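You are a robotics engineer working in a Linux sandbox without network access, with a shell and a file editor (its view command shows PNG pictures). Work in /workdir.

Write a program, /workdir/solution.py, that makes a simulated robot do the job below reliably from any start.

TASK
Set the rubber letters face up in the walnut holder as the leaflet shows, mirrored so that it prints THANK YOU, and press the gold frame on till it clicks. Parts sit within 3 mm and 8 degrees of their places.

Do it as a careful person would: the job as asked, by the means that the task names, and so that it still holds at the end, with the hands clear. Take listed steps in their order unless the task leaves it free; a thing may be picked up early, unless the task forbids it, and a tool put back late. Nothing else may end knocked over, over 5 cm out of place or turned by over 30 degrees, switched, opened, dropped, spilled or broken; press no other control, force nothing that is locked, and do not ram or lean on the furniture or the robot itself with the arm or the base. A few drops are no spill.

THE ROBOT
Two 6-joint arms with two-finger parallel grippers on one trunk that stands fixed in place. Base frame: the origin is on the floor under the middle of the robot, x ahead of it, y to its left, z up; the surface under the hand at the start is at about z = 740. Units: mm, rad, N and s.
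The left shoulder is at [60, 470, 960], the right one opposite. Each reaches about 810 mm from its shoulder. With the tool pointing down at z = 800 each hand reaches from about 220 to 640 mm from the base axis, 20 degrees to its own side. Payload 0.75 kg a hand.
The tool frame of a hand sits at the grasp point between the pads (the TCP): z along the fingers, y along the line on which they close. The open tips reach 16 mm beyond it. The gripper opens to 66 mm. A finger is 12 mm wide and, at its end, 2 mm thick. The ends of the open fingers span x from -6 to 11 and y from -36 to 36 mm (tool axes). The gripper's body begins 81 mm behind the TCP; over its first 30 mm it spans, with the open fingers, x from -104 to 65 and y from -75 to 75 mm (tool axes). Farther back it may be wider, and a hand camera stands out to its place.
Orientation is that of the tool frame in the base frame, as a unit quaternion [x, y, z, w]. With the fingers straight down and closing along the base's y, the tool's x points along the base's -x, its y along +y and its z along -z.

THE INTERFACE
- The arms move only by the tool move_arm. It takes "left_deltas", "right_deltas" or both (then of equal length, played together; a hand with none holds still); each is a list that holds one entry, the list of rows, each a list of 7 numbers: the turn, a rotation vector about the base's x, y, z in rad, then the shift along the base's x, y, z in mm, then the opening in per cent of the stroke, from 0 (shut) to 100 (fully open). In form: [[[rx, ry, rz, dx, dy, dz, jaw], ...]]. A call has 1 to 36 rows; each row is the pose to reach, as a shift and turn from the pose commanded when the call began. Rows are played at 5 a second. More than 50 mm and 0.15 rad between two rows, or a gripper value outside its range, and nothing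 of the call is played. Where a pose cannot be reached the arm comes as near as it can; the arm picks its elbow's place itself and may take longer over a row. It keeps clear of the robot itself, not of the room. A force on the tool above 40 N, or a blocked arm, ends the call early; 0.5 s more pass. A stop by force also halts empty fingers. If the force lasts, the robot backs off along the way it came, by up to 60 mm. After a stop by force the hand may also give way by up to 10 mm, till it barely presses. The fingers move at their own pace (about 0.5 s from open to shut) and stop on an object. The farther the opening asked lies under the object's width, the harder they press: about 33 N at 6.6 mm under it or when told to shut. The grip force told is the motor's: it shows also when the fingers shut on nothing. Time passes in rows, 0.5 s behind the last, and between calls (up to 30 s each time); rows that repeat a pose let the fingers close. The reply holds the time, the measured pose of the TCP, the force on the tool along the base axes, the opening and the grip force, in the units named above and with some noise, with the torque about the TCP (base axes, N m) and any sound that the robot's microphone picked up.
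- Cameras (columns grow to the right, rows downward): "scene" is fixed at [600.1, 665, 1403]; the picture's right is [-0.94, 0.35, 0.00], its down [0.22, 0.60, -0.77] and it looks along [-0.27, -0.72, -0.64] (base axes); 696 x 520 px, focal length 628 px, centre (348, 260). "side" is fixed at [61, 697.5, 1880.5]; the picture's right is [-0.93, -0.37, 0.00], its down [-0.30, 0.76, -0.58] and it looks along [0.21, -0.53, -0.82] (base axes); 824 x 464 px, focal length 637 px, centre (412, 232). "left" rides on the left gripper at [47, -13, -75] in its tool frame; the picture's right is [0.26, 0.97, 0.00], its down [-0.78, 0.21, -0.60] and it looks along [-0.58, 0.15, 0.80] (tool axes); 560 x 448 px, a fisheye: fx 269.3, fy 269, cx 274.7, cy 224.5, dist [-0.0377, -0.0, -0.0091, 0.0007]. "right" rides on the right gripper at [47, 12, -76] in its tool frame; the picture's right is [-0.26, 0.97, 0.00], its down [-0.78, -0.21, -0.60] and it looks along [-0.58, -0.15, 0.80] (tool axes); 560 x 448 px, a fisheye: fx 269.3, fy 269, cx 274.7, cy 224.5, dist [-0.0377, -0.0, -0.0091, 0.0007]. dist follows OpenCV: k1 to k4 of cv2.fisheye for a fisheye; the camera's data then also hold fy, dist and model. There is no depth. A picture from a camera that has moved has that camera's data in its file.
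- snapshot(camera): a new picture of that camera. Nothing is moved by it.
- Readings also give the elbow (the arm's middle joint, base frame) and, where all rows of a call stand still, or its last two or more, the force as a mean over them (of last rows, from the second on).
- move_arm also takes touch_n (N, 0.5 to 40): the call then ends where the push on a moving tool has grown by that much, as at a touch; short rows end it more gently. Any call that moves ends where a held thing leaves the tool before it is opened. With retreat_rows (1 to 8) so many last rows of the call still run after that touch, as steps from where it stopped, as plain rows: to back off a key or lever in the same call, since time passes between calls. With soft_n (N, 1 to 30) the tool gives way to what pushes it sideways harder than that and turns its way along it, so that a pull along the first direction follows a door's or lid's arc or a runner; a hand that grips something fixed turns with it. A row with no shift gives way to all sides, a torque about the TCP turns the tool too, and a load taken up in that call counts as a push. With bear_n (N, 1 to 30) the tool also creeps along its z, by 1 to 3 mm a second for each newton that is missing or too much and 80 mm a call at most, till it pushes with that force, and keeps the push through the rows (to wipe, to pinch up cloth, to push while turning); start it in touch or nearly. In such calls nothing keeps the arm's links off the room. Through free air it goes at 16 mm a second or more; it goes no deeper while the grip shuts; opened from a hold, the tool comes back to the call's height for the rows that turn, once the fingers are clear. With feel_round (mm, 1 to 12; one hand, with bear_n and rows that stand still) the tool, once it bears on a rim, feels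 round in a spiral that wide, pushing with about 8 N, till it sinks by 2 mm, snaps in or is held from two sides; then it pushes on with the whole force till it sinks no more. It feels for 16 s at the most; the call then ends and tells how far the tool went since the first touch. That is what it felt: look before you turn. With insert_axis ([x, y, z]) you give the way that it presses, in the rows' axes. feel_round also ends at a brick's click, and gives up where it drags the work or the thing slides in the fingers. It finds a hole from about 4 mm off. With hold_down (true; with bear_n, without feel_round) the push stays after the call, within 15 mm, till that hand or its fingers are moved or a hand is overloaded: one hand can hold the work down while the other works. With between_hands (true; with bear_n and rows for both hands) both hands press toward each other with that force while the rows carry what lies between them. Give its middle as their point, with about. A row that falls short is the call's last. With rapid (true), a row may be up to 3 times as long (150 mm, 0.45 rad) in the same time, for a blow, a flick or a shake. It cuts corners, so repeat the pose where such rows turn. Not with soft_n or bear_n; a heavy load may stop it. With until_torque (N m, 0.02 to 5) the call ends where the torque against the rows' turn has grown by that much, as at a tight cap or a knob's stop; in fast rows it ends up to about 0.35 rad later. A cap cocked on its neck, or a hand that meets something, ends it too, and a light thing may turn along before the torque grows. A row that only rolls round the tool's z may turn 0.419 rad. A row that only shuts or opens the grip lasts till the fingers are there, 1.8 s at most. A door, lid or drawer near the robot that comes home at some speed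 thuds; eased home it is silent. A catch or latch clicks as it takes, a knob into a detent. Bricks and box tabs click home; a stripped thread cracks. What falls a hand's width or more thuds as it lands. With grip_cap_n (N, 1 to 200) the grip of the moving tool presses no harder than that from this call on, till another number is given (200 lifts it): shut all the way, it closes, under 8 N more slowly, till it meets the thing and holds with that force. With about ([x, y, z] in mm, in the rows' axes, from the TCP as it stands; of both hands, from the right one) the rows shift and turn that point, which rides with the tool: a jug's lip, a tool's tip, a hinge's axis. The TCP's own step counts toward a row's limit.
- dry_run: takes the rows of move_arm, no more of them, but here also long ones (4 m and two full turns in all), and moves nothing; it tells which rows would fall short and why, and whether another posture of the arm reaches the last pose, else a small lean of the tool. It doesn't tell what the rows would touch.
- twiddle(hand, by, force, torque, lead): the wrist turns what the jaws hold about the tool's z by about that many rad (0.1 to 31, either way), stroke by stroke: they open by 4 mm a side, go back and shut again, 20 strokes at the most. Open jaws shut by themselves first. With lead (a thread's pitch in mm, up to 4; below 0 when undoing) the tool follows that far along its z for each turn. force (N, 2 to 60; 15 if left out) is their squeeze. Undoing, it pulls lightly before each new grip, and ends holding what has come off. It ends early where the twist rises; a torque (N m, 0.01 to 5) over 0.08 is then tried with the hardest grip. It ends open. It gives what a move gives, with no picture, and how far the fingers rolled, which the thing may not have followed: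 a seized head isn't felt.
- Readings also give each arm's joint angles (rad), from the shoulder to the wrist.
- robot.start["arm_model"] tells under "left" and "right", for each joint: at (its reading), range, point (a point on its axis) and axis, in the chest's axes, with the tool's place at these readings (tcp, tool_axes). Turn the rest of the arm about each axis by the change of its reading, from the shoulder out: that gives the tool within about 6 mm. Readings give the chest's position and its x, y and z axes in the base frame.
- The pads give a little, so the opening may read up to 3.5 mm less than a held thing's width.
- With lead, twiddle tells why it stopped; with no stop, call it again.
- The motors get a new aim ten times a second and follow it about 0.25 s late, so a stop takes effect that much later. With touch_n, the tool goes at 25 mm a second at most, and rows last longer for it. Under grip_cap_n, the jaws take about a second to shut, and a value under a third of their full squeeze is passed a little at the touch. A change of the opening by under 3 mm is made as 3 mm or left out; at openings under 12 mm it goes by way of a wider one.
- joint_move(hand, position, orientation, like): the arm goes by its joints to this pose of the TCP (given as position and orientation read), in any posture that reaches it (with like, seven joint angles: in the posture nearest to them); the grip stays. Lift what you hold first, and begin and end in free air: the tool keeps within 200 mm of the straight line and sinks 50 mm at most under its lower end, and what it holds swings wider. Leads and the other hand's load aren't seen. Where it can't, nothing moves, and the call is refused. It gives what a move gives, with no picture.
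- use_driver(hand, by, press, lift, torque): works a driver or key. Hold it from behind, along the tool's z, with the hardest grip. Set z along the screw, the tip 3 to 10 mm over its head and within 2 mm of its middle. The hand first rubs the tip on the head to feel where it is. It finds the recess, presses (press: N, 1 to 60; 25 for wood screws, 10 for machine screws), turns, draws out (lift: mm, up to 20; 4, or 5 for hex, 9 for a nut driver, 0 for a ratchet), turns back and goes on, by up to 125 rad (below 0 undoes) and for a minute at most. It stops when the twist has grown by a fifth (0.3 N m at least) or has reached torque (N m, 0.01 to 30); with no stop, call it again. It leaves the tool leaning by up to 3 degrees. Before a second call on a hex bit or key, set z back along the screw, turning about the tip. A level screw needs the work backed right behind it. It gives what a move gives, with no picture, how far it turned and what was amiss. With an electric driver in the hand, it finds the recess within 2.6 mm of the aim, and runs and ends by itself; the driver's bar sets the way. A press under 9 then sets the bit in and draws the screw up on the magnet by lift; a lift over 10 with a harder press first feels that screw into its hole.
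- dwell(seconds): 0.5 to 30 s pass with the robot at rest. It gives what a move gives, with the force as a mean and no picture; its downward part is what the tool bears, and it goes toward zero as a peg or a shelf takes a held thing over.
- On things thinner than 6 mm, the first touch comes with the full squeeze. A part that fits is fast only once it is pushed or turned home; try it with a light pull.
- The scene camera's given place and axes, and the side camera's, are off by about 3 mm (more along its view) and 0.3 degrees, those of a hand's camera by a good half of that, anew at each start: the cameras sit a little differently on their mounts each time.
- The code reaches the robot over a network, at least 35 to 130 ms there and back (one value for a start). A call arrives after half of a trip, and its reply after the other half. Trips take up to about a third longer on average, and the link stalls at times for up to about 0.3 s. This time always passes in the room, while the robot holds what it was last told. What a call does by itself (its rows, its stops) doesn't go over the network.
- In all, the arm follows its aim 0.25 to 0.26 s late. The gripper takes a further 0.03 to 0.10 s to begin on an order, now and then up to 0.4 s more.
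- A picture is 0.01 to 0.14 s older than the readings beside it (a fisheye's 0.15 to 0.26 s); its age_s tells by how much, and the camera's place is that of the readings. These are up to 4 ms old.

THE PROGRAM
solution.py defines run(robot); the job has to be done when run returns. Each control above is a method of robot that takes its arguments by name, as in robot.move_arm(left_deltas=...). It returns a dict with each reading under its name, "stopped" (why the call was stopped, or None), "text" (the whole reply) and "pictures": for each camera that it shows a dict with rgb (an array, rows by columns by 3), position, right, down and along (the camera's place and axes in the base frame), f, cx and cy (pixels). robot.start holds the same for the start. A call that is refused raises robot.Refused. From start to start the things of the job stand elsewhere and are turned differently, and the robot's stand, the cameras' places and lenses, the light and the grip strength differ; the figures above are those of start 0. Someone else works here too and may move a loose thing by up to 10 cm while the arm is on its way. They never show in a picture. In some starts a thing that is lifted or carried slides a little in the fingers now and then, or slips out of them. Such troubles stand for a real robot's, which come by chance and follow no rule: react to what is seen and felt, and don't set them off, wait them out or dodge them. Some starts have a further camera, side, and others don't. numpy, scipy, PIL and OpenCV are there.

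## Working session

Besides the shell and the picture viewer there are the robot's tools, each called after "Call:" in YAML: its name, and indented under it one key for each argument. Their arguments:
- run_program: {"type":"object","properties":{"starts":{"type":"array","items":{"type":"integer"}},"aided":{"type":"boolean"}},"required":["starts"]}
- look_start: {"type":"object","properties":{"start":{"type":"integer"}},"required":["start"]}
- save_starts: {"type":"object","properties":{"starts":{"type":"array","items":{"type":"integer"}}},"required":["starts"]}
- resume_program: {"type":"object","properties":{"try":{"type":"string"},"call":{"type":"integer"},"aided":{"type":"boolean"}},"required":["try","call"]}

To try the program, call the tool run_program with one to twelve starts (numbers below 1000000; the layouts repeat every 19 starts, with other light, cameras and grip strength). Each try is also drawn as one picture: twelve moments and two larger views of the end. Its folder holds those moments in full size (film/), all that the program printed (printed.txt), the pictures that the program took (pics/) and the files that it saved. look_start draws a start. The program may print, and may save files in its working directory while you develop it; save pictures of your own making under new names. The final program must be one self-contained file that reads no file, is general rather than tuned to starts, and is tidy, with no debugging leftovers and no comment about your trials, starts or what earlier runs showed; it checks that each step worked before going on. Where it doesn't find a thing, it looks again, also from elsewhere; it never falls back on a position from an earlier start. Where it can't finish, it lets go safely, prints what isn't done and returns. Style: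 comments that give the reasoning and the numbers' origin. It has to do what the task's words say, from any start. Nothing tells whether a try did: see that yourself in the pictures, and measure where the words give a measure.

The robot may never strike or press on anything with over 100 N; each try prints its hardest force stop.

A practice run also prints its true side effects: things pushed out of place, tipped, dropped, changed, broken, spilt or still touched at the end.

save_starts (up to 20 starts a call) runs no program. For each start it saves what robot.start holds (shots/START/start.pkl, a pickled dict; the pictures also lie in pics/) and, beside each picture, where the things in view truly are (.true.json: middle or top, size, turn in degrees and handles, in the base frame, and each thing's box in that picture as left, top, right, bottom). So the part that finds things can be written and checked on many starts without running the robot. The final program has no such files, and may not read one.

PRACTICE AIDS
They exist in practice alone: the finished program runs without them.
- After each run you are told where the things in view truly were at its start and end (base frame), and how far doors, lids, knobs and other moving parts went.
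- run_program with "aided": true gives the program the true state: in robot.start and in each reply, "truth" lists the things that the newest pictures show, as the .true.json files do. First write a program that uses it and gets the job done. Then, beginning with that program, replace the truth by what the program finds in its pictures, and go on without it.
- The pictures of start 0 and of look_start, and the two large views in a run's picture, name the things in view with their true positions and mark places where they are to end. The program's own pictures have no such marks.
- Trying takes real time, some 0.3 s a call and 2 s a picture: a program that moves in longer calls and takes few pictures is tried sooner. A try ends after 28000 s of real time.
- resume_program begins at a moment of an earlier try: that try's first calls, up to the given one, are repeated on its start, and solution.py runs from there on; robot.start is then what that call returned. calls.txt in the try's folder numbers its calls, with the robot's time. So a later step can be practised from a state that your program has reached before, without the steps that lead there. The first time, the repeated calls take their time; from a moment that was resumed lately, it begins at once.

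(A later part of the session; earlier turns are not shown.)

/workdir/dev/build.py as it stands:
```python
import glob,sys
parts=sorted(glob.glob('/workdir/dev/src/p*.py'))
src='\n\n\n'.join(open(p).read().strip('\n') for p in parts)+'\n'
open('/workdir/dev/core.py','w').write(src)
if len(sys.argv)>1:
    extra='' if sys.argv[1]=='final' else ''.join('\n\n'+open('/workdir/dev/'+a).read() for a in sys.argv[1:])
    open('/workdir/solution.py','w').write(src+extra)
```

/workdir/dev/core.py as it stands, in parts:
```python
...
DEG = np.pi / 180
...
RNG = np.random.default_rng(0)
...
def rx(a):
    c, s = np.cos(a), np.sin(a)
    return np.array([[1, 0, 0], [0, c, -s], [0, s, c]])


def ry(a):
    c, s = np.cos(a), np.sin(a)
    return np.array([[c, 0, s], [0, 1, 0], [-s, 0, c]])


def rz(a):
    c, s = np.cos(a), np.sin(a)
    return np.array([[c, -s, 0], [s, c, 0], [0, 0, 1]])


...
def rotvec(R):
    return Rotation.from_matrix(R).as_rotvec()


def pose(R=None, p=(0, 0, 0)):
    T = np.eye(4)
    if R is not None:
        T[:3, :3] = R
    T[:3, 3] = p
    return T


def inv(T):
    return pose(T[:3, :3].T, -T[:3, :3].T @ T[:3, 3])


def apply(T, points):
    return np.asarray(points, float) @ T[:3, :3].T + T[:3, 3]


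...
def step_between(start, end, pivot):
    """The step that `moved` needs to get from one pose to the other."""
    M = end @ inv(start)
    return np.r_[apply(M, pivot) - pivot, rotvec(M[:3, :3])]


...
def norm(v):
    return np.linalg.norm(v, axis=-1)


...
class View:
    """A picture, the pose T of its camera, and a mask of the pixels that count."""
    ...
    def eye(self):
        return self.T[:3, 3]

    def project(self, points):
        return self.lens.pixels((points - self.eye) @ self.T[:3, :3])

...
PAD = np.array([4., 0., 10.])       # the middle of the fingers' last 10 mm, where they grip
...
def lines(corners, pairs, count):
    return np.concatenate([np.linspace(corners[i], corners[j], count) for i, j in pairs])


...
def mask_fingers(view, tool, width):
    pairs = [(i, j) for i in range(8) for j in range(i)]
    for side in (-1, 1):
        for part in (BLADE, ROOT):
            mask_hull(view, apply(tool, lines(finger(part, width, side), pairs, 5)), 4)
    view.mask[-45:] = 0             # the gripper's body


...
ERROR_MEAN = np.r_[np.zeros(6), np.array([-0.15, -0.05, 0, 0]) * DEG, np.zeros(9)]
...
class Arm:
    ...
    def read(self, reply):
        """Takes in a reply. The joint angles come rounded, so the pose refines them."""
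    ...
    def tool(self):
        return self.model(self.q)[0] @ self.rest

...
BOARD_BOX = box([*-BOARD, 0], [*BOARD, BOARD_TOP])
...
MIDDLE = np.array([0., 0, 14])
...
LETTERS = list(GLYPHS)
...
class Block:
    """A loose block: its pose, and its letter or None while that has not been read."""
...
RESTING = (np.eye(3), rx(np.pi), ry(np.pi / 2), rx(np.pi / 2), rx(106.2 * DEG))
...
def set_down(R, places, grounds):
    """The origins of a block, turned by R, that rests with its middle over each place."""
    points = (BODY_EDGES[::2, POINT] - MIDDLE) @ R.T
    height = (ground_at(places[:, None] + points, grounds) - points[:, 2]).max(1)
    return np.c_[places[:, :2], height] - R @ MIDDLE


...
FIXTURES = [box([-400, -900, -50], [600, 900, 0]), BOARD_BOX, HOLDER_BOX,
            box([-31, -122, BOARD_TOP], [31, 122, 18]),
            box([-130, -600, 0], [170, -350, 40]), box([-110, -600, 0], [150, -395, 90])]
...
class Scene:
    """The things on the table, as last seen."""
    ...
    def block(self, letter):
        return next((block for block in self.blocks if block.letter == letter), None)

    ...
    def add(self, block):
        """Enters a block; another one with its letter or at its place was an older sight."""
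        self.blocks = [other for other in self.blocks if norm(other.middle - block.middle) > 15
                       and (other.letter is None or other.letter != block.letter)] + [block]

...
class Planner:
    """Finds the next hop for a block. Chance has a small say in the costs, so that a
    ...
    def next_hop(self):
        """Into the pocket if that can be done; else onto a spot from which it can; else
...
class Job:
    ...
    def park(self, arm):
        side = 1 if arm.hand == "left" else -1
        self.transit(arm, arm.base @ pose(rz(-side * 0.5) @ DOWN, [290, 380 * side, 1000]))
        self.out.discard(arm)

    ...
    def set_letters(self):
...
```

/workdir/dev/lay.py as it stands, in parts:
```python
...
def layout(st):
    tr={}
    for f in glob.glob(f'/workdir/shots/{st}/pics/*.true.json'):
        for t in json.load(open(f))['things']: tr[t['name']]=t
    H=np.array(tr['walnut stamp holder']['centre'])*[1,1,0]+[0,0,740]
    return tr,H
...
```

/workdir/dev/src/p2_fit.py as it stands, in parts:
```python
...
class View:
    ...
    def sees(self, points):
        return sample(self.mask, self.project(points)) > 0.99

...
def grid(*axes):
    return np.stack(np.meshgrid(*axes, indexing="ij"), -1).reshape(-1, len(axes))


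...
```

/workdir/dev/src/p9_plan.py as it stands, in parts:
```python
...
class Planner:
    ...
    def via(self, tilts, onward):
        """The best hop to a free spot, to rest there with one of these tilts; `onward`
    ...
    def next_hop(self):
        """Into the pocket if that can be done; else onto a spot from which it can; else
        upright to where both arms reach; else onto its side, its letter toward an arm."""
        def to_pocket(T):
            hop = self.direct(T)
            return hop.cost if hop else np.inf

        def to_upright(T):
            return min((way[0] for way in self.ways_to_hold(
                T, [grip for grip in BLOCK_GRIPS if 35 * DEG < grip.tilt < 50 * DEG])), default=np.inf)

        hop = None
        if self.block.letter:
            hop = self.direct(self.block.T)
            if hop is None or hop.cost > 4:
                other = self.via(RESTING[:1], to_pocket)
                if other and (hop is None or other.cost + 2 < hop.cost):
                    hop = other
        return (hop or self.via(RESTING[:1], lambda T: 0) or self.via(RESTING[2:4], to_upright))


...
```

```bash
cd /workdir/dev; cat > spy.py <<'E'
import pickle, traceback, time, builtins
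np.set_printoptions(precision=1, suppress=True, linewidth=200)
LOG=[]; SPY=None
OUT=open('out.txt','w')
def say(*a): builtins.print(SPY.n if SPY else 0,*a,file=OUT,flush=True)
def print(*a): say('PRINT',*a)
NAMES=dict(zip(LETTERS,['letter t block','letter h block','letter a block','letter n block','letter k block','maple leaf block','letter y block','letter o block','letter u block']))
class Spy:
    def __init__(s,r): s.r=r; s.start=r.start; s.Refused=r.Refused; s.truth={}; s.take(r.start); s.n=0
    def take(s,o):
        for t in o.get('truth') or []: s.truth[t['name']]=t
    def __getattr__(s,n):
        def f(**k):
            o=getattr(s.r,n)(**k); s.take(o); s.last=o; s.n+=1
            for l in o.get('text','').split('\n'):
                if any(w in l.lower() for w in ('sound','click','thud','heard')): say('   SOUND',l[:200])
            if o.get('stopped'): say('   STOPPED',str(o['stopped'])[:200])
            return o
        return f
def wrap(cls,name,after=None,before=None):
    old=getattr(cls,name) if isinstance(cls,type) else cls[name]
    def new(*a,**k):
        b=before(*a,**k) if before else None
        r=old(*a,**k)
        if after: after(r,b,*a,**k)
        return r
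    if isinstance(cls,type): setattr(cls,name,new)
    else: cls[name]=new
def ps(T): return f"{apply(T,MIDDLE).round()} z{T[:3,2].round(2).tolist()} yaw{np.arctan2(T[1,0],T[0,0])/DEG:.0f}"
def ds(a,b,p):
    d=step_between(a,b,p); return f"{d[:3]} {d[3:]/DEG}"
def after_look(v,b,job,arm):
    v.n=SPY.n
    LOG.append(('look',SPY.n,arm.hand,v.T,arm.tool,arm.width,v.placed,arm.q,job.load and job.load.G,dict(SPY.truth),set(job.scene.seated),job.scene.frame,job.scene.leaflet,[(k.letter,k.T) for k in job.scene.blocks]))
    d=norm(step_between(b,arm.tool,apply(b,PAD))[:3])
    if not v.placed or d>2.5: say('     look',arm.hand,'placed' if v.placed else 'NOT PLACED','%.1f'%d)
wrap(Job,'look',after_look,lambda job,arm:arm.tool)
def after_rebuild(r,t,sc,views):
    say('scene %.0fs'%(time.process_time()-t),'views',len(views),'seated',sorted(sc.seated),'frame',sc.frame is not None and sc.frame[:3,3],'leaflet',sc.leaflet is not None and sc.leaflet[:2,3],'doubt',[p[:2].tolist() for p in sc.doubtful],'|',' '.join(str(b.letter) if b.T[2,2]>.98 else f'{b.letter}:{ps(b.T)}' for b in sc.blocks))
wrap(Scene,'rebuild',after_rebuild,lambda *a:time.process_time())
wrap(globals(),'find_lying',lambda r,b,views,p,*a:say('     lying',[getattr(v,'n',0) for v in views],p,'%.2f'%r[1],r[0].letter,ps(r[0].T)))
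wrap(Planner,'next_hop',lambda h,t,pl:say('plan',pl.block.letter,ps(pl.block.T),'%.0fs'%(time.process_time()-t),'holds',len(pl.holds),*([] if h is None else ['->',h.arm.hand,'w%d'%h.grip.width,'tilts %.0f %.0f'%tuple(np.arccos(-(T@h.grip.tool)[2,2])/DEG for T in (pl.block.T,h.target)),'cost %.1f'%h.cost,'SEAT' if h.final else ps(h.target)])),lambda *a:time.process_time())
wrap(Job,'pick',lambda r,b,job,blk,arm,grip:say('  picked: seen',ds(b,blk.T,blk.middle),'grip',ds(inv(grip.tool),job.load.G,PAD),'w',arm.width),lambda job,blk,*a:blk.T)
wrap(Job,'look_at_load',lambda r,b,job,arm:say('  load',ds(b,job.load.G,PAD)),lambda job,arm:job.load.G)
wrap(Job,'feed',lambda r,b,job,arm,target,point,mouth:say('  feed',r,'calls',SPY.n-b,'at',(arm.tool@job.load.G-target)[:3,3],'F',np.array(arm.reply[arm.hand+'_force'])),lambda *a:SPY.n)
def after_play(way,b,arm,goals,hold=1):
    LOG.append(('play',SPY.n,arm.hand,b,np.array(goals),arm.aim,arm.q,arm.tool,arm.reply[arm.hand+'_force']))
wrap(Arm,'play',after_play,lambda arm,*a,**k:arm.q.copy())
def run(robot):
    global SPY
    SPY=Spy(robot)
    try: go(SPY)
    except Exception: say(traceback.format_exc()); builtins.print('EXC')
    finally: say('END cpu %.0f'%time.process_time()); pickle.dump(LOG,open('log.pkl','wb'))
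E
cat > x3.py <<'E'
def go(robot):
    job=Job(robot)
    say('letters',job.set_letters())
    for arm in list(job.out): job.park(arm)
E
cat > data.py <<'E'
from core import *
import pickle,glob,json
np.set_printoptions(precision=2, suppress=True, linewidth=170)
def picture(d,n,cam):
    f=f'{d}/pics/{n:03d}_{cam}'; p=json.load(open(f+'.json')); p['rgb']=cv2.imread(f+'.png')[:,:,::-1]; return p
def folder(run,st): return glob.glob(f'/workdir/runs/{run}_start{st}*')[0] if not glob.glob(f'/workdir/runs/{run}_start{st}') else f'/workdir/runs/{run}_start{st}'
def getlog(run,st): return pickle.load(open(folder(run,st)+'/log.pkl','rb'))
def getview(run,st,n,log=None):
    e=[e for e in log or getlog(run,st) if e[0]=='look' and e[1]==n][0]
    v=View(picture(folder(run,st),n,e[2]),e[3]); mask_fingers(v,e[4],e[5])
    v.n,v.hand,v.tool,v.width,v.placed,v.q,v.G,v.truth=n,e[2],e[4],e[5],e[6],e[7],e[8],e[9]
    sc=Scene(); sc.seated,sc.frame,sc.leaflet=e[10:13]; sc.blocks=[Block(T,l) for l,T in e[13]]; v.scene=sc
    return v
def load(run,st):
    log=pickle.load(open(f'/workdir/runs/{run}_start{st}/log.pkl','rb'))
    base=log[0][2]; L=[]
    for e in log:
        if e[0]=='look':
            v=View(e[3],e[4]); mask_fingers(v,e[5],e[6]); v.hand=e[1]; v.tag=e[2]; v.tool=e[5]; v.share=e[7]; v.truth=e[8]; v.st=st; v.base=base; L.append(v)
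    return log,L
def crop(v,c,mm=26,size=200):
    u=v.project(np.array([c],float))[0]; k=size/2/(mm*v.lens.f[0]/norm(c-v.eye))
    M=np.array([[k,0,size/2-k*u[0]],[0,k,size/2-k*u[1]]])
    return cv2.warpAffine(v.rgb[:,:,::-1].astype(np.uint8),M,(size,size),flags=cv2.INTER_CUBIC),M
def full(v): return v.rgb[:,:,::-1].astype(np.uint8).copy(),np.eye(2,3)
def dots(imM,v,P,col=(0,0,255)):
    im,M=imM
    for u in v.project(P): cv2.circle(im,tuple(np.int32(M@[*u,1])),1,col,-1)
    return imM
def sheet(ims,n,name='/tmp/t.png'):
    ims=list(ims)+[ims[0]*0]*(-len(ims)%n)
    cv2.imwrite(name,np.vstack([np.hstack(ims[k:k+n]) for k in range(0,len(ims),n)]))
E
python3 build.py spy.py x3.py
cat > plantest.py <<'E'
# plans all hops of all layouts on ideal arms
from data import *
from lay import layout,NAMES
import time,sys
class Ideal(Arm):
    def __init__(s,hand,base):
        s.hand,s.base=hand,base; s.errors=ERROR_MEAN.copy(); s.rest=np.eye(4)
        s.mount=pose(np.array([[.26*(1 if hand=='left' else -1),.97,0],[-.78,.21*(1 if hand=='left' else -1),-.6],[-.58,.15*(1 if hand=='left' else -1),.8]]).T,[47,-13 if hand=='left' else 12,-75])
def make(st):
    tr,H=layout(st); base=pose(p=-H); arms=[Ideal(h,base) for h in ('left','right')]
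    sc=Scene(); F=tr['gold retaining frame']; sc.frame=pose(rz((F['yaw']+90)*DEG),F['centre']-H-[0,0,7])
    L=tr.get('leaflet'); sc.leaflet=pose(rz((L['yaw']+90)*DEG),(L['centre']-H-[96.3,0,0])*[1,1,0]) if L else pose(p=[160,-40,0])
    for l,n in NAMES.items():
        t=tr[n]; c=t['centre']-H; tilt={0:np.eye(3),90:ry(np.pi/2) if c[2]<10 else rx(np.pi/2),107:RESTING[4],180:RESTING[1],28:rx(.49)}[t['tilt']]
        R=rz(t['yaw']*DEG if t['tilt']==0 else RNG.random()*6.28)@tilt; b=Block(pose(R,c-R@MIDDLE),l if t['tilt']<40 else None); b.true=l; sc.blocks.append(b)
    return sc,arms
if __name__=='__main__':
  for st in map(int,sys.argv[1:]):
    sc,arms=make(st); s=''; t0=time.time()
    for slot,l in enumerate(LETTERS):
        b=[b for b in sc.blocks if b.true==l][0]; s+=f' {l}:'
        for k in range(5):
            h=Planner(sc,arms,b).next_hop()
            if h is None: h=Planner(sc,arms,b,2.5).next_hop(); s+='SQ'
            if h is None: s+='FAIL'; break
            s+=h.arm.hand[0]+'%.0f/%.0f'%tuple(np.arccos(-(T@h.grip.tool)[2,2])/DEG for T in (b.T,h.target))+('' if h.final else '>')
            if h.final: break
            R=min((rz(y*DEG)@t for t in RESTING[:4] for y in range(0,360,30)),key=lambda R:norm(rotvec(R.T@h.target[:3,:3])))
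            b.T=pose(R,set_down(R,apply(h.target,MIDDLE)[None],[BOARD_BOX])[0]); b.letter=l if R[2,2]>.9 else None
        sc.blocks.remove(b); sc.seated.add(slot)
    print(st,'%.0fs'%(time.time()-t0),s,flush=True)
E
python3 plantest.py 0 1 2 3 4 5 6 7 8 9 > /tmp/a.txt & python3 plantest.py 10 11 12 13 14 15 16 17 18 > /tmp/b.txt; wait; cat /tmp/a.txt /tmp/b.txt
```

```text
0 2s  T:SQFAIL H:r0/0 A:r36/45>r8/8 N:l8/8 K:r16/16 leaf:l8/8 Y:l0/0 O:r40/40 U:l0/0
1 4s  T:l27/45>r8/8 H:r0/0 A:r0/0 N:r0/0 K:r0/0 leaf:r0/0 Y:l16/16 O:r8/8 U:SQl9/9>r42/39>l8/8
2 4s  T:r36/24 H:r0/0 A:r8/8 N:r32/32 K:r0/0 leaf:r8/8 Y:r16/16 O:r9/9>l36/45>r0/0 U:l16/16
3 4s  T:l24/24 H:r0/0>r36/45>l16/16 A:r8/8 N:l8/8 K:r16/16 leaf:l27/54>l0/0 Y:l8/8 O:r40/40 U:l8/8
4 4s  T:l0/0>r0/0 H:r0/0 A:r8/8 N:l27/54>r0/0 K:r8/8 leaf:l16/16 Y:l16/16 O:r8/8 U:l0/0
5 5s  T:l9/9>r0/0 H:r0/0 A:r0/0 N:l16/16>r0/0 K:r8/8 leaf:l32/32 Y:r16/16 O:r8/8 U:l36/45>r0/0
6 6s  T:l24/24 H:r0/0 A:r8/8 N:l8/8 K:SQFAIL leaf:l8/8 Y:l0/0 O:r0/0>l0/0 U:l8/8
7 4s  T:l16/16 H:r0/0 A:r0/0>r42/39>r0/0 N:l0/0 K:r8/8 leaf:l8/8 Y:l0/0 O:r24/24 U:l0/0
8 4s  T:r8/8 H:r0/0 A:r0/0 N:r0/0 K:r27/54>r0/0 leaf:l34/54>r0/0 Y:l0/0>r0/0 O:r8/8 U:l24/24
9 4s  T:l0/0>r0/0 H:r0/0 A:r8/8 N:l18/54>r0/0 K:r0/0 leaf:r0/0 Y:r8/8 O:r8/8 U:l0/0
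10 7s  T:l0/0>r8/8 H:SQr18/9>r42/39>r0/0 A:r0/0 N:l16/16 K:r8/8 leaf:l8/8 Y:l8/8 O:r24/24 U:SQl0/0>l42/39>l0/0
11 4s  T:l16/16 H:r0/0>r36/45>l8/8 A:r8/8 N:l8/8 K:r16/16 leaf:l0/0 Y:l8/8 O:r24/24 U:l0/0
12 3s  T:l9/9>r0/0 H:r0/0 A:r0/0 N:r0/0 K:r8/8 leaf:l16/16 Y:l16/16 O:r8/8 U:l0/0
13 4s  T:l0/0>l36/45>r8/8 H:r0/0 A:r8/8 N:l16/16 K:r8/8 leaf:l8/8 Y:l0/0 O:r16/16 U:l8/8
14 5s  T:SQl9/9>r36/45>r8/8 H:r0/0 A:r8/8 N:l8/8 K:r9/9>l42/39>l0/0 leaf:l0/0 Y:l0/0 O:r40/40 U:l0/0
15 5s  T:l24/24 H:r0/0 A:r8/8 N:l8/8 K:r9/9>l8/8 leaf:l0/0 Y:l8/8 O:r0/0>l0/0 U:l0/0
16 6s  T:l0/0>l42/39>r8/8 H:r27/54>r8/8 A:l42/39>l40/40 N:r24/24 K:r16/16 leaf:l16/16 Y:r0/0>l16/16 O:r32/32 U:l8/8
17 6s  T:l0/0>r0/0 H:r0/0 A:r10/18>r8/8 N:l42/39>r16/16 K:r16/16 leaf:l9/9>l16/16 Y:l16/16 O:r32/32 U:l0/0
18 6s  T:r16/16 H:r0/0 A:r36/45>r0/0 N:l0/0>r0/0 K:r0/0 leaf:l24/24>r0/0 Y:l8/8>r8/8 O:r8/8 U:l24/24
```

```bash
cd /workdir/dev; python3 - <<'E'
from plantest import *
sc,arms=make(6); b=[b for b in sc.blocks if b.true=='K'][0]
b.T=pose(RESTING[1],b.middle-RESTING[1]@MIDDLE)
pl=Planner(sc,arms,b); print([(round(c,1),g.width,round(g.tilt/DEG)) for c,a,g in pl.holds])
h=pl.next_hop(); print(h and (h.cost,h.target))
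for st in range(19):
    tr,H=layout(st); t=tr['leaf-stamped t-shirt']; print((t['centre']-H).astype(int),(np.array(t['corners'])-H).astype(int).tolist()) if st%4==0 else 0
log,L=load('006',6); V=[v for v in L if v.hand=='right' and v.share>.5]
ims=[]
for v in sorted(V,key=lambda v:-v.sees(grid([-60,0,60],[-360,-400,-450],[30.])).sum())[:3]:
    im=full(v)
    for T,h in FIXTURES[4:]:
        c=apply(T,grid([-1,1],[-1,1],[-1,1])*h); dots(im,v,lines(c,[(i,j) for i in range(8) for j in range(i) if bin(i^j).count('1')==1],60))
    ims.append(im[0])
sheet(ims,3)
E
```

```text
[(np.float64(0.1), 18.0, 171), (np.float64(0.2), 18.0, 162), (np.float64(0.3), 18.0, 171), (np.float64(0.4), 18.0, 162), (np.float64(0.5), 18.0, 180), (np.float64(0.5), 18.0, 180), (np.float64(0.5), 18.0, 153), (np.float64(0.6), 24.0, 171), (np.float64(0.8), 18.0, 144), (np.float64(0.8), 18.0, 153), (np.float64(0.9), 24.0, 180), (np.float64(1.0), 24.0, 180), (np.float64(1.4), 24.0, 171)]
None
[  28 -441   30] [[-74, -443, 48], [25, -539, 16], [143, -468, 2], [61, -343, 5]]Traceback (most recent call last):
  File "<stdin>", line 7, in <module>
KeyError: 'leaf-stamped t-shirt'
```

View /tmp/t.png

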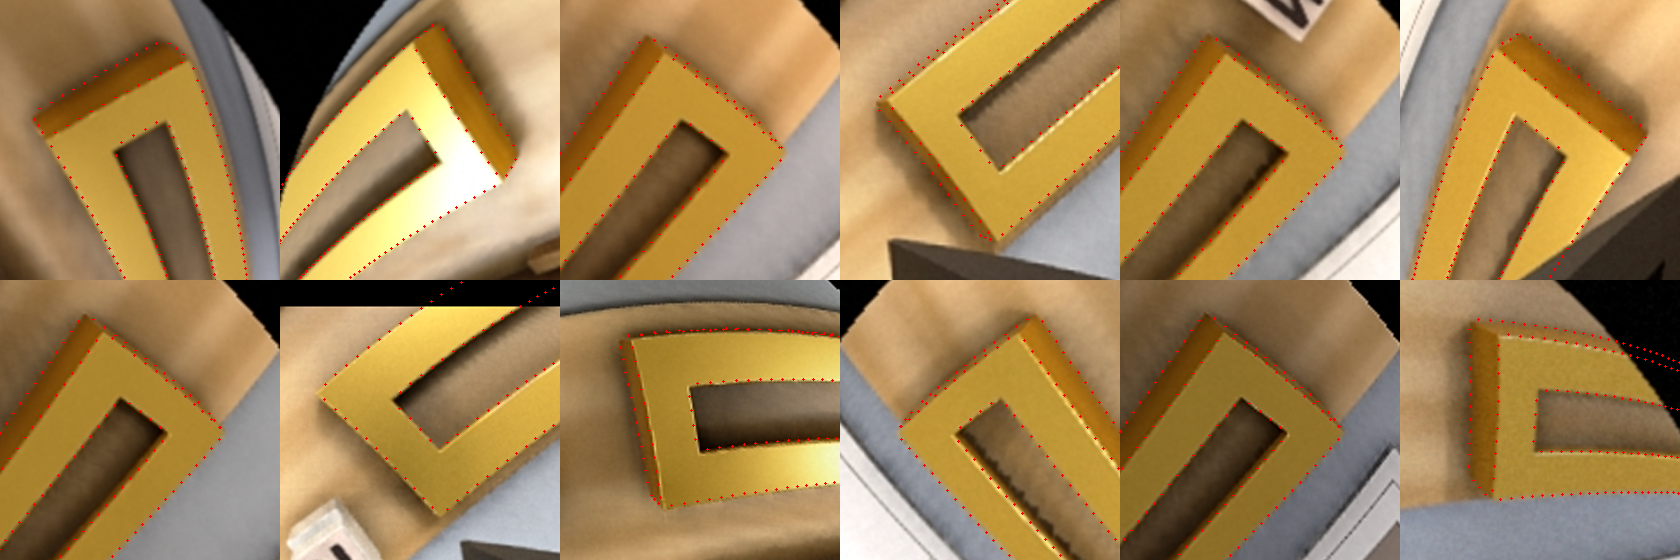

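```bash
cd /workdir/dev; python3 - <<'E'
p='src/p9_plan.py'; s=open(p).read()
s=s.replace('''        return (hop or self.via(RESTING[:1], lambda T: 0) or self.via(RESTING[2:4], to_upright))''','''        sides = [turn(way * np.pi / 2) for turn in (rx, ry) for way in (1, -1)]
        return (hop or self.via(RESTING[:1], lambda T: 0) or self.via(sides, to_upright)
                or self.via([RESTING[1], *sides], lambda T: 0))''')
s=s.replace('''else onto its side, its letter toward an arm."""''','''else onto its side, ready to be stood up; else
        out into the open as it is."""''')
open(p,'w').write(s)
E
sed -i 's/for t in RESTING\[:4\]/for t in (*RESTING[:4],rx(-np.pi\/2),ry(-np.pi\/2))/' plantest.py
python3 build.py spy.py x3.py; python3 plantest.py 6 6;  python3 - <<'E'
from plantest import *
for st in range(19):
    tr,H=layout(st); t=tr.get('leaf-stamped t-shirt')
    if t: print(st,(t['centre']-H).astype(int)[:2],end='; ')
ims=[]
for st in (6,12,9):
    log,L=load('006',st); V=[v for v in L if v.hand=='right' and v.share>.5]
    v=max(V,key=lambda v:v.sees(grid([-60,0,60],[-360,-400,-450],[30.])).sum()-abs(v.eye[1]+300)/300)
    im=full(v)
    for T,h in FIXTURES[4:]:
        c=apply(T,grid([-1,1],[-1,1],[-1,1])*h); dots(im,v,lines(c,[(i,j) for i in range(8) for j in range(i) if bin(i^j).count('1')==1],60))
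    ims.append(im[0])
sheet(ims,3)
E
```

```text
6 7s  T:l24/24 H:r0/0 A:r8/8 N:l8/8 K:r45/36>r36/45>l0/0 leaf:l8/8 Y:l0/0 O:r0/0>l0/0 U:l0/0
6 6s  T:l24/24 H:r0/0 A:r8/8 N:l8/8 K:r45/36>r45/36>l0/0 leaf:l8/8 Y:l0/0 O:r0/0>l0/0 U:l8/8
0 [  28 -441]; 1 [  28 -441]; 3 [  28 -441]; 4 [  28 -441]; 5 [  28 -441]; 6 [  28 -441]; 7 [  28 -441]; 8 [  28 -441]; 10 [  28 -441]; 11 [  28 -441]; 12 [  28 -441]; 13 [  28 -441]; 14 [  28 -441]; 15 [  28 -441]; 17 [  28 -441]; 18 [  28 -441]; 
```

View /tmp/t.png

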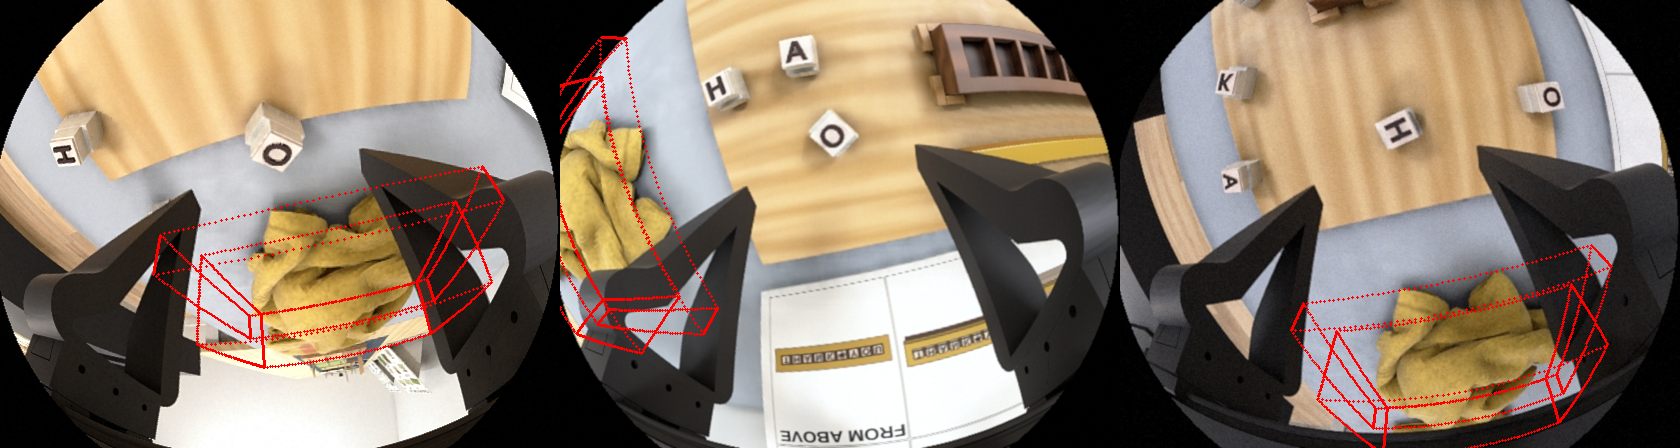

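```bash
cd /workdir/dev; wc -l src/*.py spy.py x3.py; cat src/p1*.py src/p4*.py
```

```text
  130 src/p1_geometry.py
  329 src/p2_fit.py
  126 src/p3_hand.py
  215 src/p4_arm.py
  121 src/p5_ground.py
  106 src/p6_blocks.py
  192 src/p7_find.py
  123 src/p8_scene.py
  170 src/p9_plan.py
  301 src/pa_job.py
   54 spy.py
    4 x3.py
 1871 total
"""Sets the rubber letters in the walnut holder and presses the gold frame on.

Lengths are in mm, angles in rad. Unless a name says otherwise, places are given in
the board's frame: its origin lies on the table under the middle of the holder, x
points away from the robot, y runs along the holder to the robot's left, z is up.
"""
import functools

import cv2
import numpy as np
from scipy.spatial.transform import Rotation

DEG = np.pi / 180
UP = np.array([0., 0., 1.])
RNG = np.random.default_rng(0)

# Sizes of the kit, as measured on its parts.
TABLE_Z = 740.                      # in the base frame; the hands refine it by sight
BOARD = np.array([120., 270.])      # half sizes
BOARD_TOP = 10.
HOLDER = np.array([22., 112.])
HOLDER_TOP = 40.
POCKET = np.array([12.5, 9.5])
POCKET_DEPTH = 12.
PITCH = 23.
FRAME = np.array([25., 115.])
FRAME_HEIGHT = 14.
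WINDOW = np.array([9.7, 102.])
SHEET = np.array([211., 292.])      # the leaflet's half width and its length
SHEET_LEAN = 30 * DEG


# ---------------------------------------------------------------- poses

def rx(a):
    c, s = np.cos(a), np.sin(a)
    return np.array([[1, 0, 0], [0, c, -s], [0, s, c]])


def ry(a):
    c, s = np.cos(a), np.sin(a)
    return np.array([[c, 0, s], [0, 1, 0], [-s, 0, c]])


def rz(a):
    c, s = np.cos(a), np.sin(a)
    return np.array([[c, -s, 0], [s, c, 0], [0, 0, 1]])


def rot(vector):
    return cv2.Rodrigues(np.array(vector, float))[0]


def rotvec(R):
    return Rotation.from_matrix(R).as_rotvec()


def pose(R=None, p=(0, 0, 0)):
    T = np.eye(4)
    if R is not None:
        T[:3, :3] = R
    T[:3, 3] = p
    return T


def inv(T):
    return pose(T[:3, :3].T, -T[:3, :3].T @ T[:3, 3])


def apply(T, points):
    return np.asarray(points, float) @ T[:3, :3].T + T[:3, 3]


def shifted(T, shift):
    return pose(T[:3, :3], T[:3, 3] + shift)


def moved(T, step, pivot):
    """T after a step of six numbers: a shift, and a turn about the pivot."""
    R = rot(step[3:])
    return pose(R, pivot + step[:3] - R @ pivot) @ T


def step_between(start, end, pivot):
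    """The step that `moved` needs to get from one pose to the other."""
    M = end @ inv(start)
    return np.r_[apply(M, pivot) - pivot, rotvec(M[:3, :3])]


def spread(shift, turn):
    """Covariance of a step from its standard deviations in mm and degrees."""
    return np.diag(np.r_[np.ones(3) * shift, np.ones(3) * turn * DEG] ** 2)


def norm(v):
    return np.linalg.norm(v, axis=-1)


def unit(v):
    return v / (norm(v)[..., None] + 1e-12)


def angle(a, b):
    return np.arccos(np.clip(unit(a) @ unit(b), -1, 1))


def box(low, high, T=None):
    """A box as (pose of its middle, half sizes); its corners are given in frame T."""
    low, high = np.array(low, float), np.array(high, float)
    middle = pose(p=(low + high) / 2)
    return (middle if T is None else T @ middle), (high - low) / 2


def hidden(points, eye, boxes):
    """Which points lie behind one of the boxes, seen from the eye."""
    hit = np.zeros(len(points), bool)
    for T, half in boxes:
        start = (points - T[:3, 3]) @ T[:3, :3]
        way = (eye - points) @ T[:3, :3] + 1e-9
        a, b = (-half - start) / way, (half - start) / way
        hit |= (np.minimum(np.maximum(a, b).min(1), 1)
                > np.maximum(np.minimum(a, b).max(1), 0))
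    return hit


def distances(points, boxes):
    """Signed distance of each point from the nearest of the boxes."""
    T, half = np.array([b[0] for b in boxes]), np.array([b[1] for b in boxes])
    d = np.abs((points - T[:, None, :3, 3]) @ T[:, :3, :3]) - half[:, None]
    return (norm(np.maximum(d, 0)) + np.minimum(d.max(-1), 0)).min(0)
# ---------------------------------------------------------------- the arms

# What stands between the readings and the true hand, with its likely size: an offset
# in each joint (the tool is 2 to 6 degrees off), sag per N m in four of them, a shift
# of the base against the board, and what the fingers leave unknown of the camera's seat.
ERROR_MEAN = np.r_[np.zeros(6), np.array([-0.15, -0.05, 0, 0]) * DEG, np.zeros(9)]
ERROR_SIZE = np.r_[np.array([1.5, 0.8, 1, 3.5, 2.2, 3.5, 0.1, 0.2, 0.3, 0.1]) * DEG,
                   5, 5, 2, 1, 1, 1, np.full(3, 0.2 * DEG)]
UNMODELLED = spread(0.6, 0.15)      # the scatter of pictures about that model


def lag(hand, q):
    """How far the joints rest beyond their aims, when going up and when going down:
    they droop under their load and trail by their friction. From the readings, in mrad."""
    load = gravity(hand, q)
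    droop = np.array([0, 2.7, -1.8, 0, 0.3, 0]) + np.array([0, 2.9, 2.2, 5, 1.6, 0]) * load
    friction = np.array([2.3, 8 + 1.73 * load[1], 6.7, 2, 3.5, 3.2])
    return (droop - friction) / 1000, (droop + friction) / 1000


class Trouble(Exception):
    """A step did not go as planned; the job looks again and goes on from there."""


def snapshot(robot, camera):
    return robot.snapshot(camera=camera)["pictures"][camera]


class Arm:
    """One arm. It learns from its camera where its hand truly is, and aims its
    joints beyond their goals by their friction, so that they come to rest on them."""

    def __init__(self, robot, hand, base):
        self.robot, self.hand, self.base = robot, hand, base
        self.errors, self.error_cov = ERROR_MEAN.copy(), np.diag(ERROR_SIZE ** 2)
        self.sightings = []
        self.rest = np.eye(4)           # what the last picture added to the model
        self.aim = None
        self.jaw = STROKE
        self.read(robot.start)
        self.mount = self.find_mount(snapshot(robot, hand))

    # ------------------------------------------------------------ where the hand is

    def read(self, reply):
        """Takes in a reply. The joint angles come rounded, so the pose refines them."""
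        hand = self.hand
        self.reply, self.width = reply, reply[hand + "_width"]
        told = pose(Rotation.from_quat(reply[hand + "_orientation"]).as_matrix(),
                    reply[hand + "_position"])
        q = np.delete(reply[hand + "_joint angles"], 2) * SENSE[hand]
        T, points, axes = chain(hand, q)
        weight = np.r_[14, 14, 14, 1400, 1400, 1400]       # one over each reading's noise
        A = jacobian(points, axes, T[:3, 3]) * weight[:, None]
        miss = step_between(T, told, T[:3, 3]) * weight
        self.q = q + np.linalg.solve(A.T @ A + 1000 ** 2 * np.eye(6), A.T @ miss)

    def find_mount(self, picture):
        """The camera's pose in the tool frame, set right by the fingers that it sees."""
        given = inv(chain(self.hand, self.q)[0]) @ camera_pose(picture)
        view, outline, cov = View(picture, given), finger_outline(self.width), spread(1.6, 0.2)
        fits = [fit_outline(view, lambda T, eye: outline, np.eye(4), view.eye, cov, (5, 3, 2))
                for _ in range(3)]
        return inv(max(fits, key=lambda fit: fit.share).T) @ given

    def model(self, q):
        """The tool's pose at the readings q, and its derivative by the errors."""
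        errors, load = self.errors, gravity(self.hand, q)
        T, points, axes = chain(self.hand, q + errors[:6] + np.r_[0, errors[6:10], 0] * load)
        J = jacobian(points, axes, T[:3, 3])
        J = np.c_[J, J[:, 1:5] * load[1:5], np.eye(6, 3), np.kron(np.eye(2), T[:3, :3])]
        T = self.base @ shifted(T, errors[10:13]) @ pose(rot(errors[16:]), errors[13:16])
        return T, np.kron(np.eye(2), self.base[:3, :3]) @ J

    @property
    def tool(self):
        return self.model(self.q)[0] @ self.rest

    def joints(self, tool):
        """The readings at which the tool truly has this pose."""
        errors = self.errors
        T = inv(self.base) @ tool @ inv(pose(rot(errors[16:]), errors[13:16]) @ self.rest)
        q = joints_for(self.hand, shifted(T, -errors[10:13])) - errors[:6]
        return q - np.r_[0, errors[6:10], 0] * gravity(self.hand, q)

    def reaches(self, tool, spare=0.):
        q = self.joints(tool)
        return bool(((q > LOWEST + spare) & (q < HIGHEST - spare)).all())

    def doubt(self):
        """Covariance of the tool's pose, about the TCP."""
        J = self.model(self.q)[1]
        return J @ self.error_cov @ J.T + 2 * UNMODELLED

    def learn(self, tool, info):
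        """Adds a sighting of the tool's true pose and fits the errors to all of them
        anew, robustly, so that a picture that was misread does no lasting harm."""
        self.sightings.append((self.q, tool, np.linalg.solve(np.eye(6) + info @ UNMODELLED, info)))
        for turn in range(4 if len(self.sightings) < 8 else 2):
            H = np.diag(ERROR_SIZE ** -2)
            pull = H @ (ERROR_MEAN - self.errors)
            for q, seen, weight in self.sightings:
                T, J = self.model(q)
                miss = step_between(T, seen, T[:3, 3])
                if len(self.sightings) >= 8 or turn > 1:
                    weight = weight / (1 + miss @ weight @ miss / 12)
                H, pull = H + J.T @ weight @ J, pull + J.T @ weight @ miss
            self.error_cov = np.linalg.inv(H)
            self.errors = self.errors + self.error_cov @ pull
        self.rest = inv(self.model(self.q)[0]) @ tool

    def view(self):
        """A picture from the hand's camera, placed by the model, with the fingers masked."""
        view = View(snapshot(self.robot, self.hand), self.tool @ self.mount)
        mask_fingers(view, self.tool, self.width)
        return view

    # ------------------------------------------------------------ moving

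    def rebase(self):
        """Rows count from the last command, which is unknown at the start and after a
        stop. A joint move to where the hand already is makes it known."""
        aim = self.q - lag(self.hand, self.q)[1]
        T = chain(self.hand, aim)[0]
        self.read(self.robot.joint_move(
            hand=self.hand, position=T[:3, 3].tolist(),
            orientation=Rotation.from_matrix(T[:3, :3]).as_quat().tolist(),
            like=list(self.reply[self.hand + "_joint angles"])))
        self.aim = aim

    def send(self, aims, **options):
        """Plays the joints' aims as rows, 36 to a call unless it would turn by over pi."""
        while aims:
            start, rows = chain(self.hand, self.aim)[0], []
            for aim in aims[:36]:
                step = step_between(start, chain(self.hand, aim)[0], start[:3, 3])
                rows.append([*step[3:].tolist(), *step[:3].tolist(), 100 * self.jaw / STROKE])
                if norm(step[3:]) > 2.8:
                    break
            self.read(self.robot.move_arm(**{self.hand + "_deltas": [rows]}, **options))
            self.aim, aims = aim, aims[len(rows):]
            if self.reply["stopped"]:
                self.aim = None
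                raise Trouble(f"the {self.hand} arm was stopped: {self.reply['stopped']}")

    def play(self, goals, hold=1):
        """Leads the readings through the goals, a row each, and notes how far behind
        its aim each joint ends."""
        if self.aim is None:
            self.rebase()
        aims, last, way = [self.aim], self.q, np.zeros(6, int)
        for goal in goals:
            going = np.abs(goal - last) > 4e-4
            way = np.where(going, np.sign(goal - last), way)
            last = np.where(going, goal, last)
            aim = np.where(going, goal - np.where(way > 0, *lag(self.hand, goal)), aims[-1])
            step = step_between(*(chain(self.hand, q)[0] for q in (aims[-1], aim)),
                                chain(self.hand, aim)[0][:3, 3])
            rows = int(max(norm(step[:3]) / 45, norm(step[3:]) / 0.14)) + 1   # a row's limits
            aims += list(np.linspace(aims[-1], aim, rows + 1)[1:])
        self.send(aims[1:] + aims[-1:] * hold)
        return way

    def follow(self, tools, pace=28., hold=1):
        """Moves through the tool poses by straight lines in the joints, at most `pace`
        mm a row, easing in and out."""
        corners = np.array([self.q] + [self.joints(T) for T in tools])
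        return self.travel(corners, pace, hold)

    def travel(self, corners, pace=28., hold=1):
        length = [0.]
        for a, b in zip(corners, corners[1:]):
            step = jacobian(*chain(self.hand, (a + b) / 2)[1:],
                            chain(self.hand, (a + b) / 2)[0][:3, 3]) @ (b - a)
            length.append(length[-1] + max(norm(step[:3]), 230 * norm(step[3:]), 1e-3))
        rows = int(1.25 * length[-1] / pace) + 1
        speed = np.minimum(np.minimum(np.arange(rows), np.arange(rows)[::-1]) + 1, 3)
        along = np.cumsum(speed) / speed.sum() * length[-1]
        return self.play(np.array([np.interp(along, length, q) for q in corners.T]).T, hold)

    def line(self, tool, pace=15., hold=1):
        """Moves the tool along a straight line."""
        start = self.tool
        step = step_between(start, tool, start[:3, 3])
        parts = int(max(norm(step[:3]) / 15, norm(step[3:]) / 0.1)) + 1
        return self.follow([moved(start, step * (k + 1) / parts, start[:3, 3])
                            for k in range(parts)], pace, hold)

    def wrist_turn(self, point, shift):
        """The turn of the wrist alone that shifts a point of the tool sideways. The wrist
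        has the least friction, and 1 mm costs it only 0.3 degrees of lean."""
        T, points, axes = chain(self.hand, self.q + self.errors[:6])
        J = jacobian(points, axes, apply(T, point))[:, 3:]
        wanted = np.r_[self.base[:3, :3].T @ [*shift[:2], 0], 0, 0, 0]
        weight = np.array([1, 1, 0.1, 10, 10, 100])     # mm count little up, turns little
        return np.r_[0, 0, 0, np.linalg.lstsq(J * weight[:, None], wanted * weight, rcond=None)[0]]

    def trim(self, point, goal, tolerance=0.25):
        """Brings a point of the tool over the goal, by the wrist."""
        for _ in range(3):
            miss = (goal - apply(self.tool, point))[:2]
            if norm(miss) < tolerance:
                break
            self.play([self.q + self.wrist_turn(point, miss)], hold=0)

    def set_jaw(self, width):
        """Opens or shuts the fingers and waits until they are at rest."""
        if self.aim is None:
            self.rebase()
        self.jaw = width
        for _ in range(4):
            before = self.width
            self.send([self.aim] * 2)
            if abs(self.width - width) < 1.5 or abs(self.width - before) < 0.4:
                break
```

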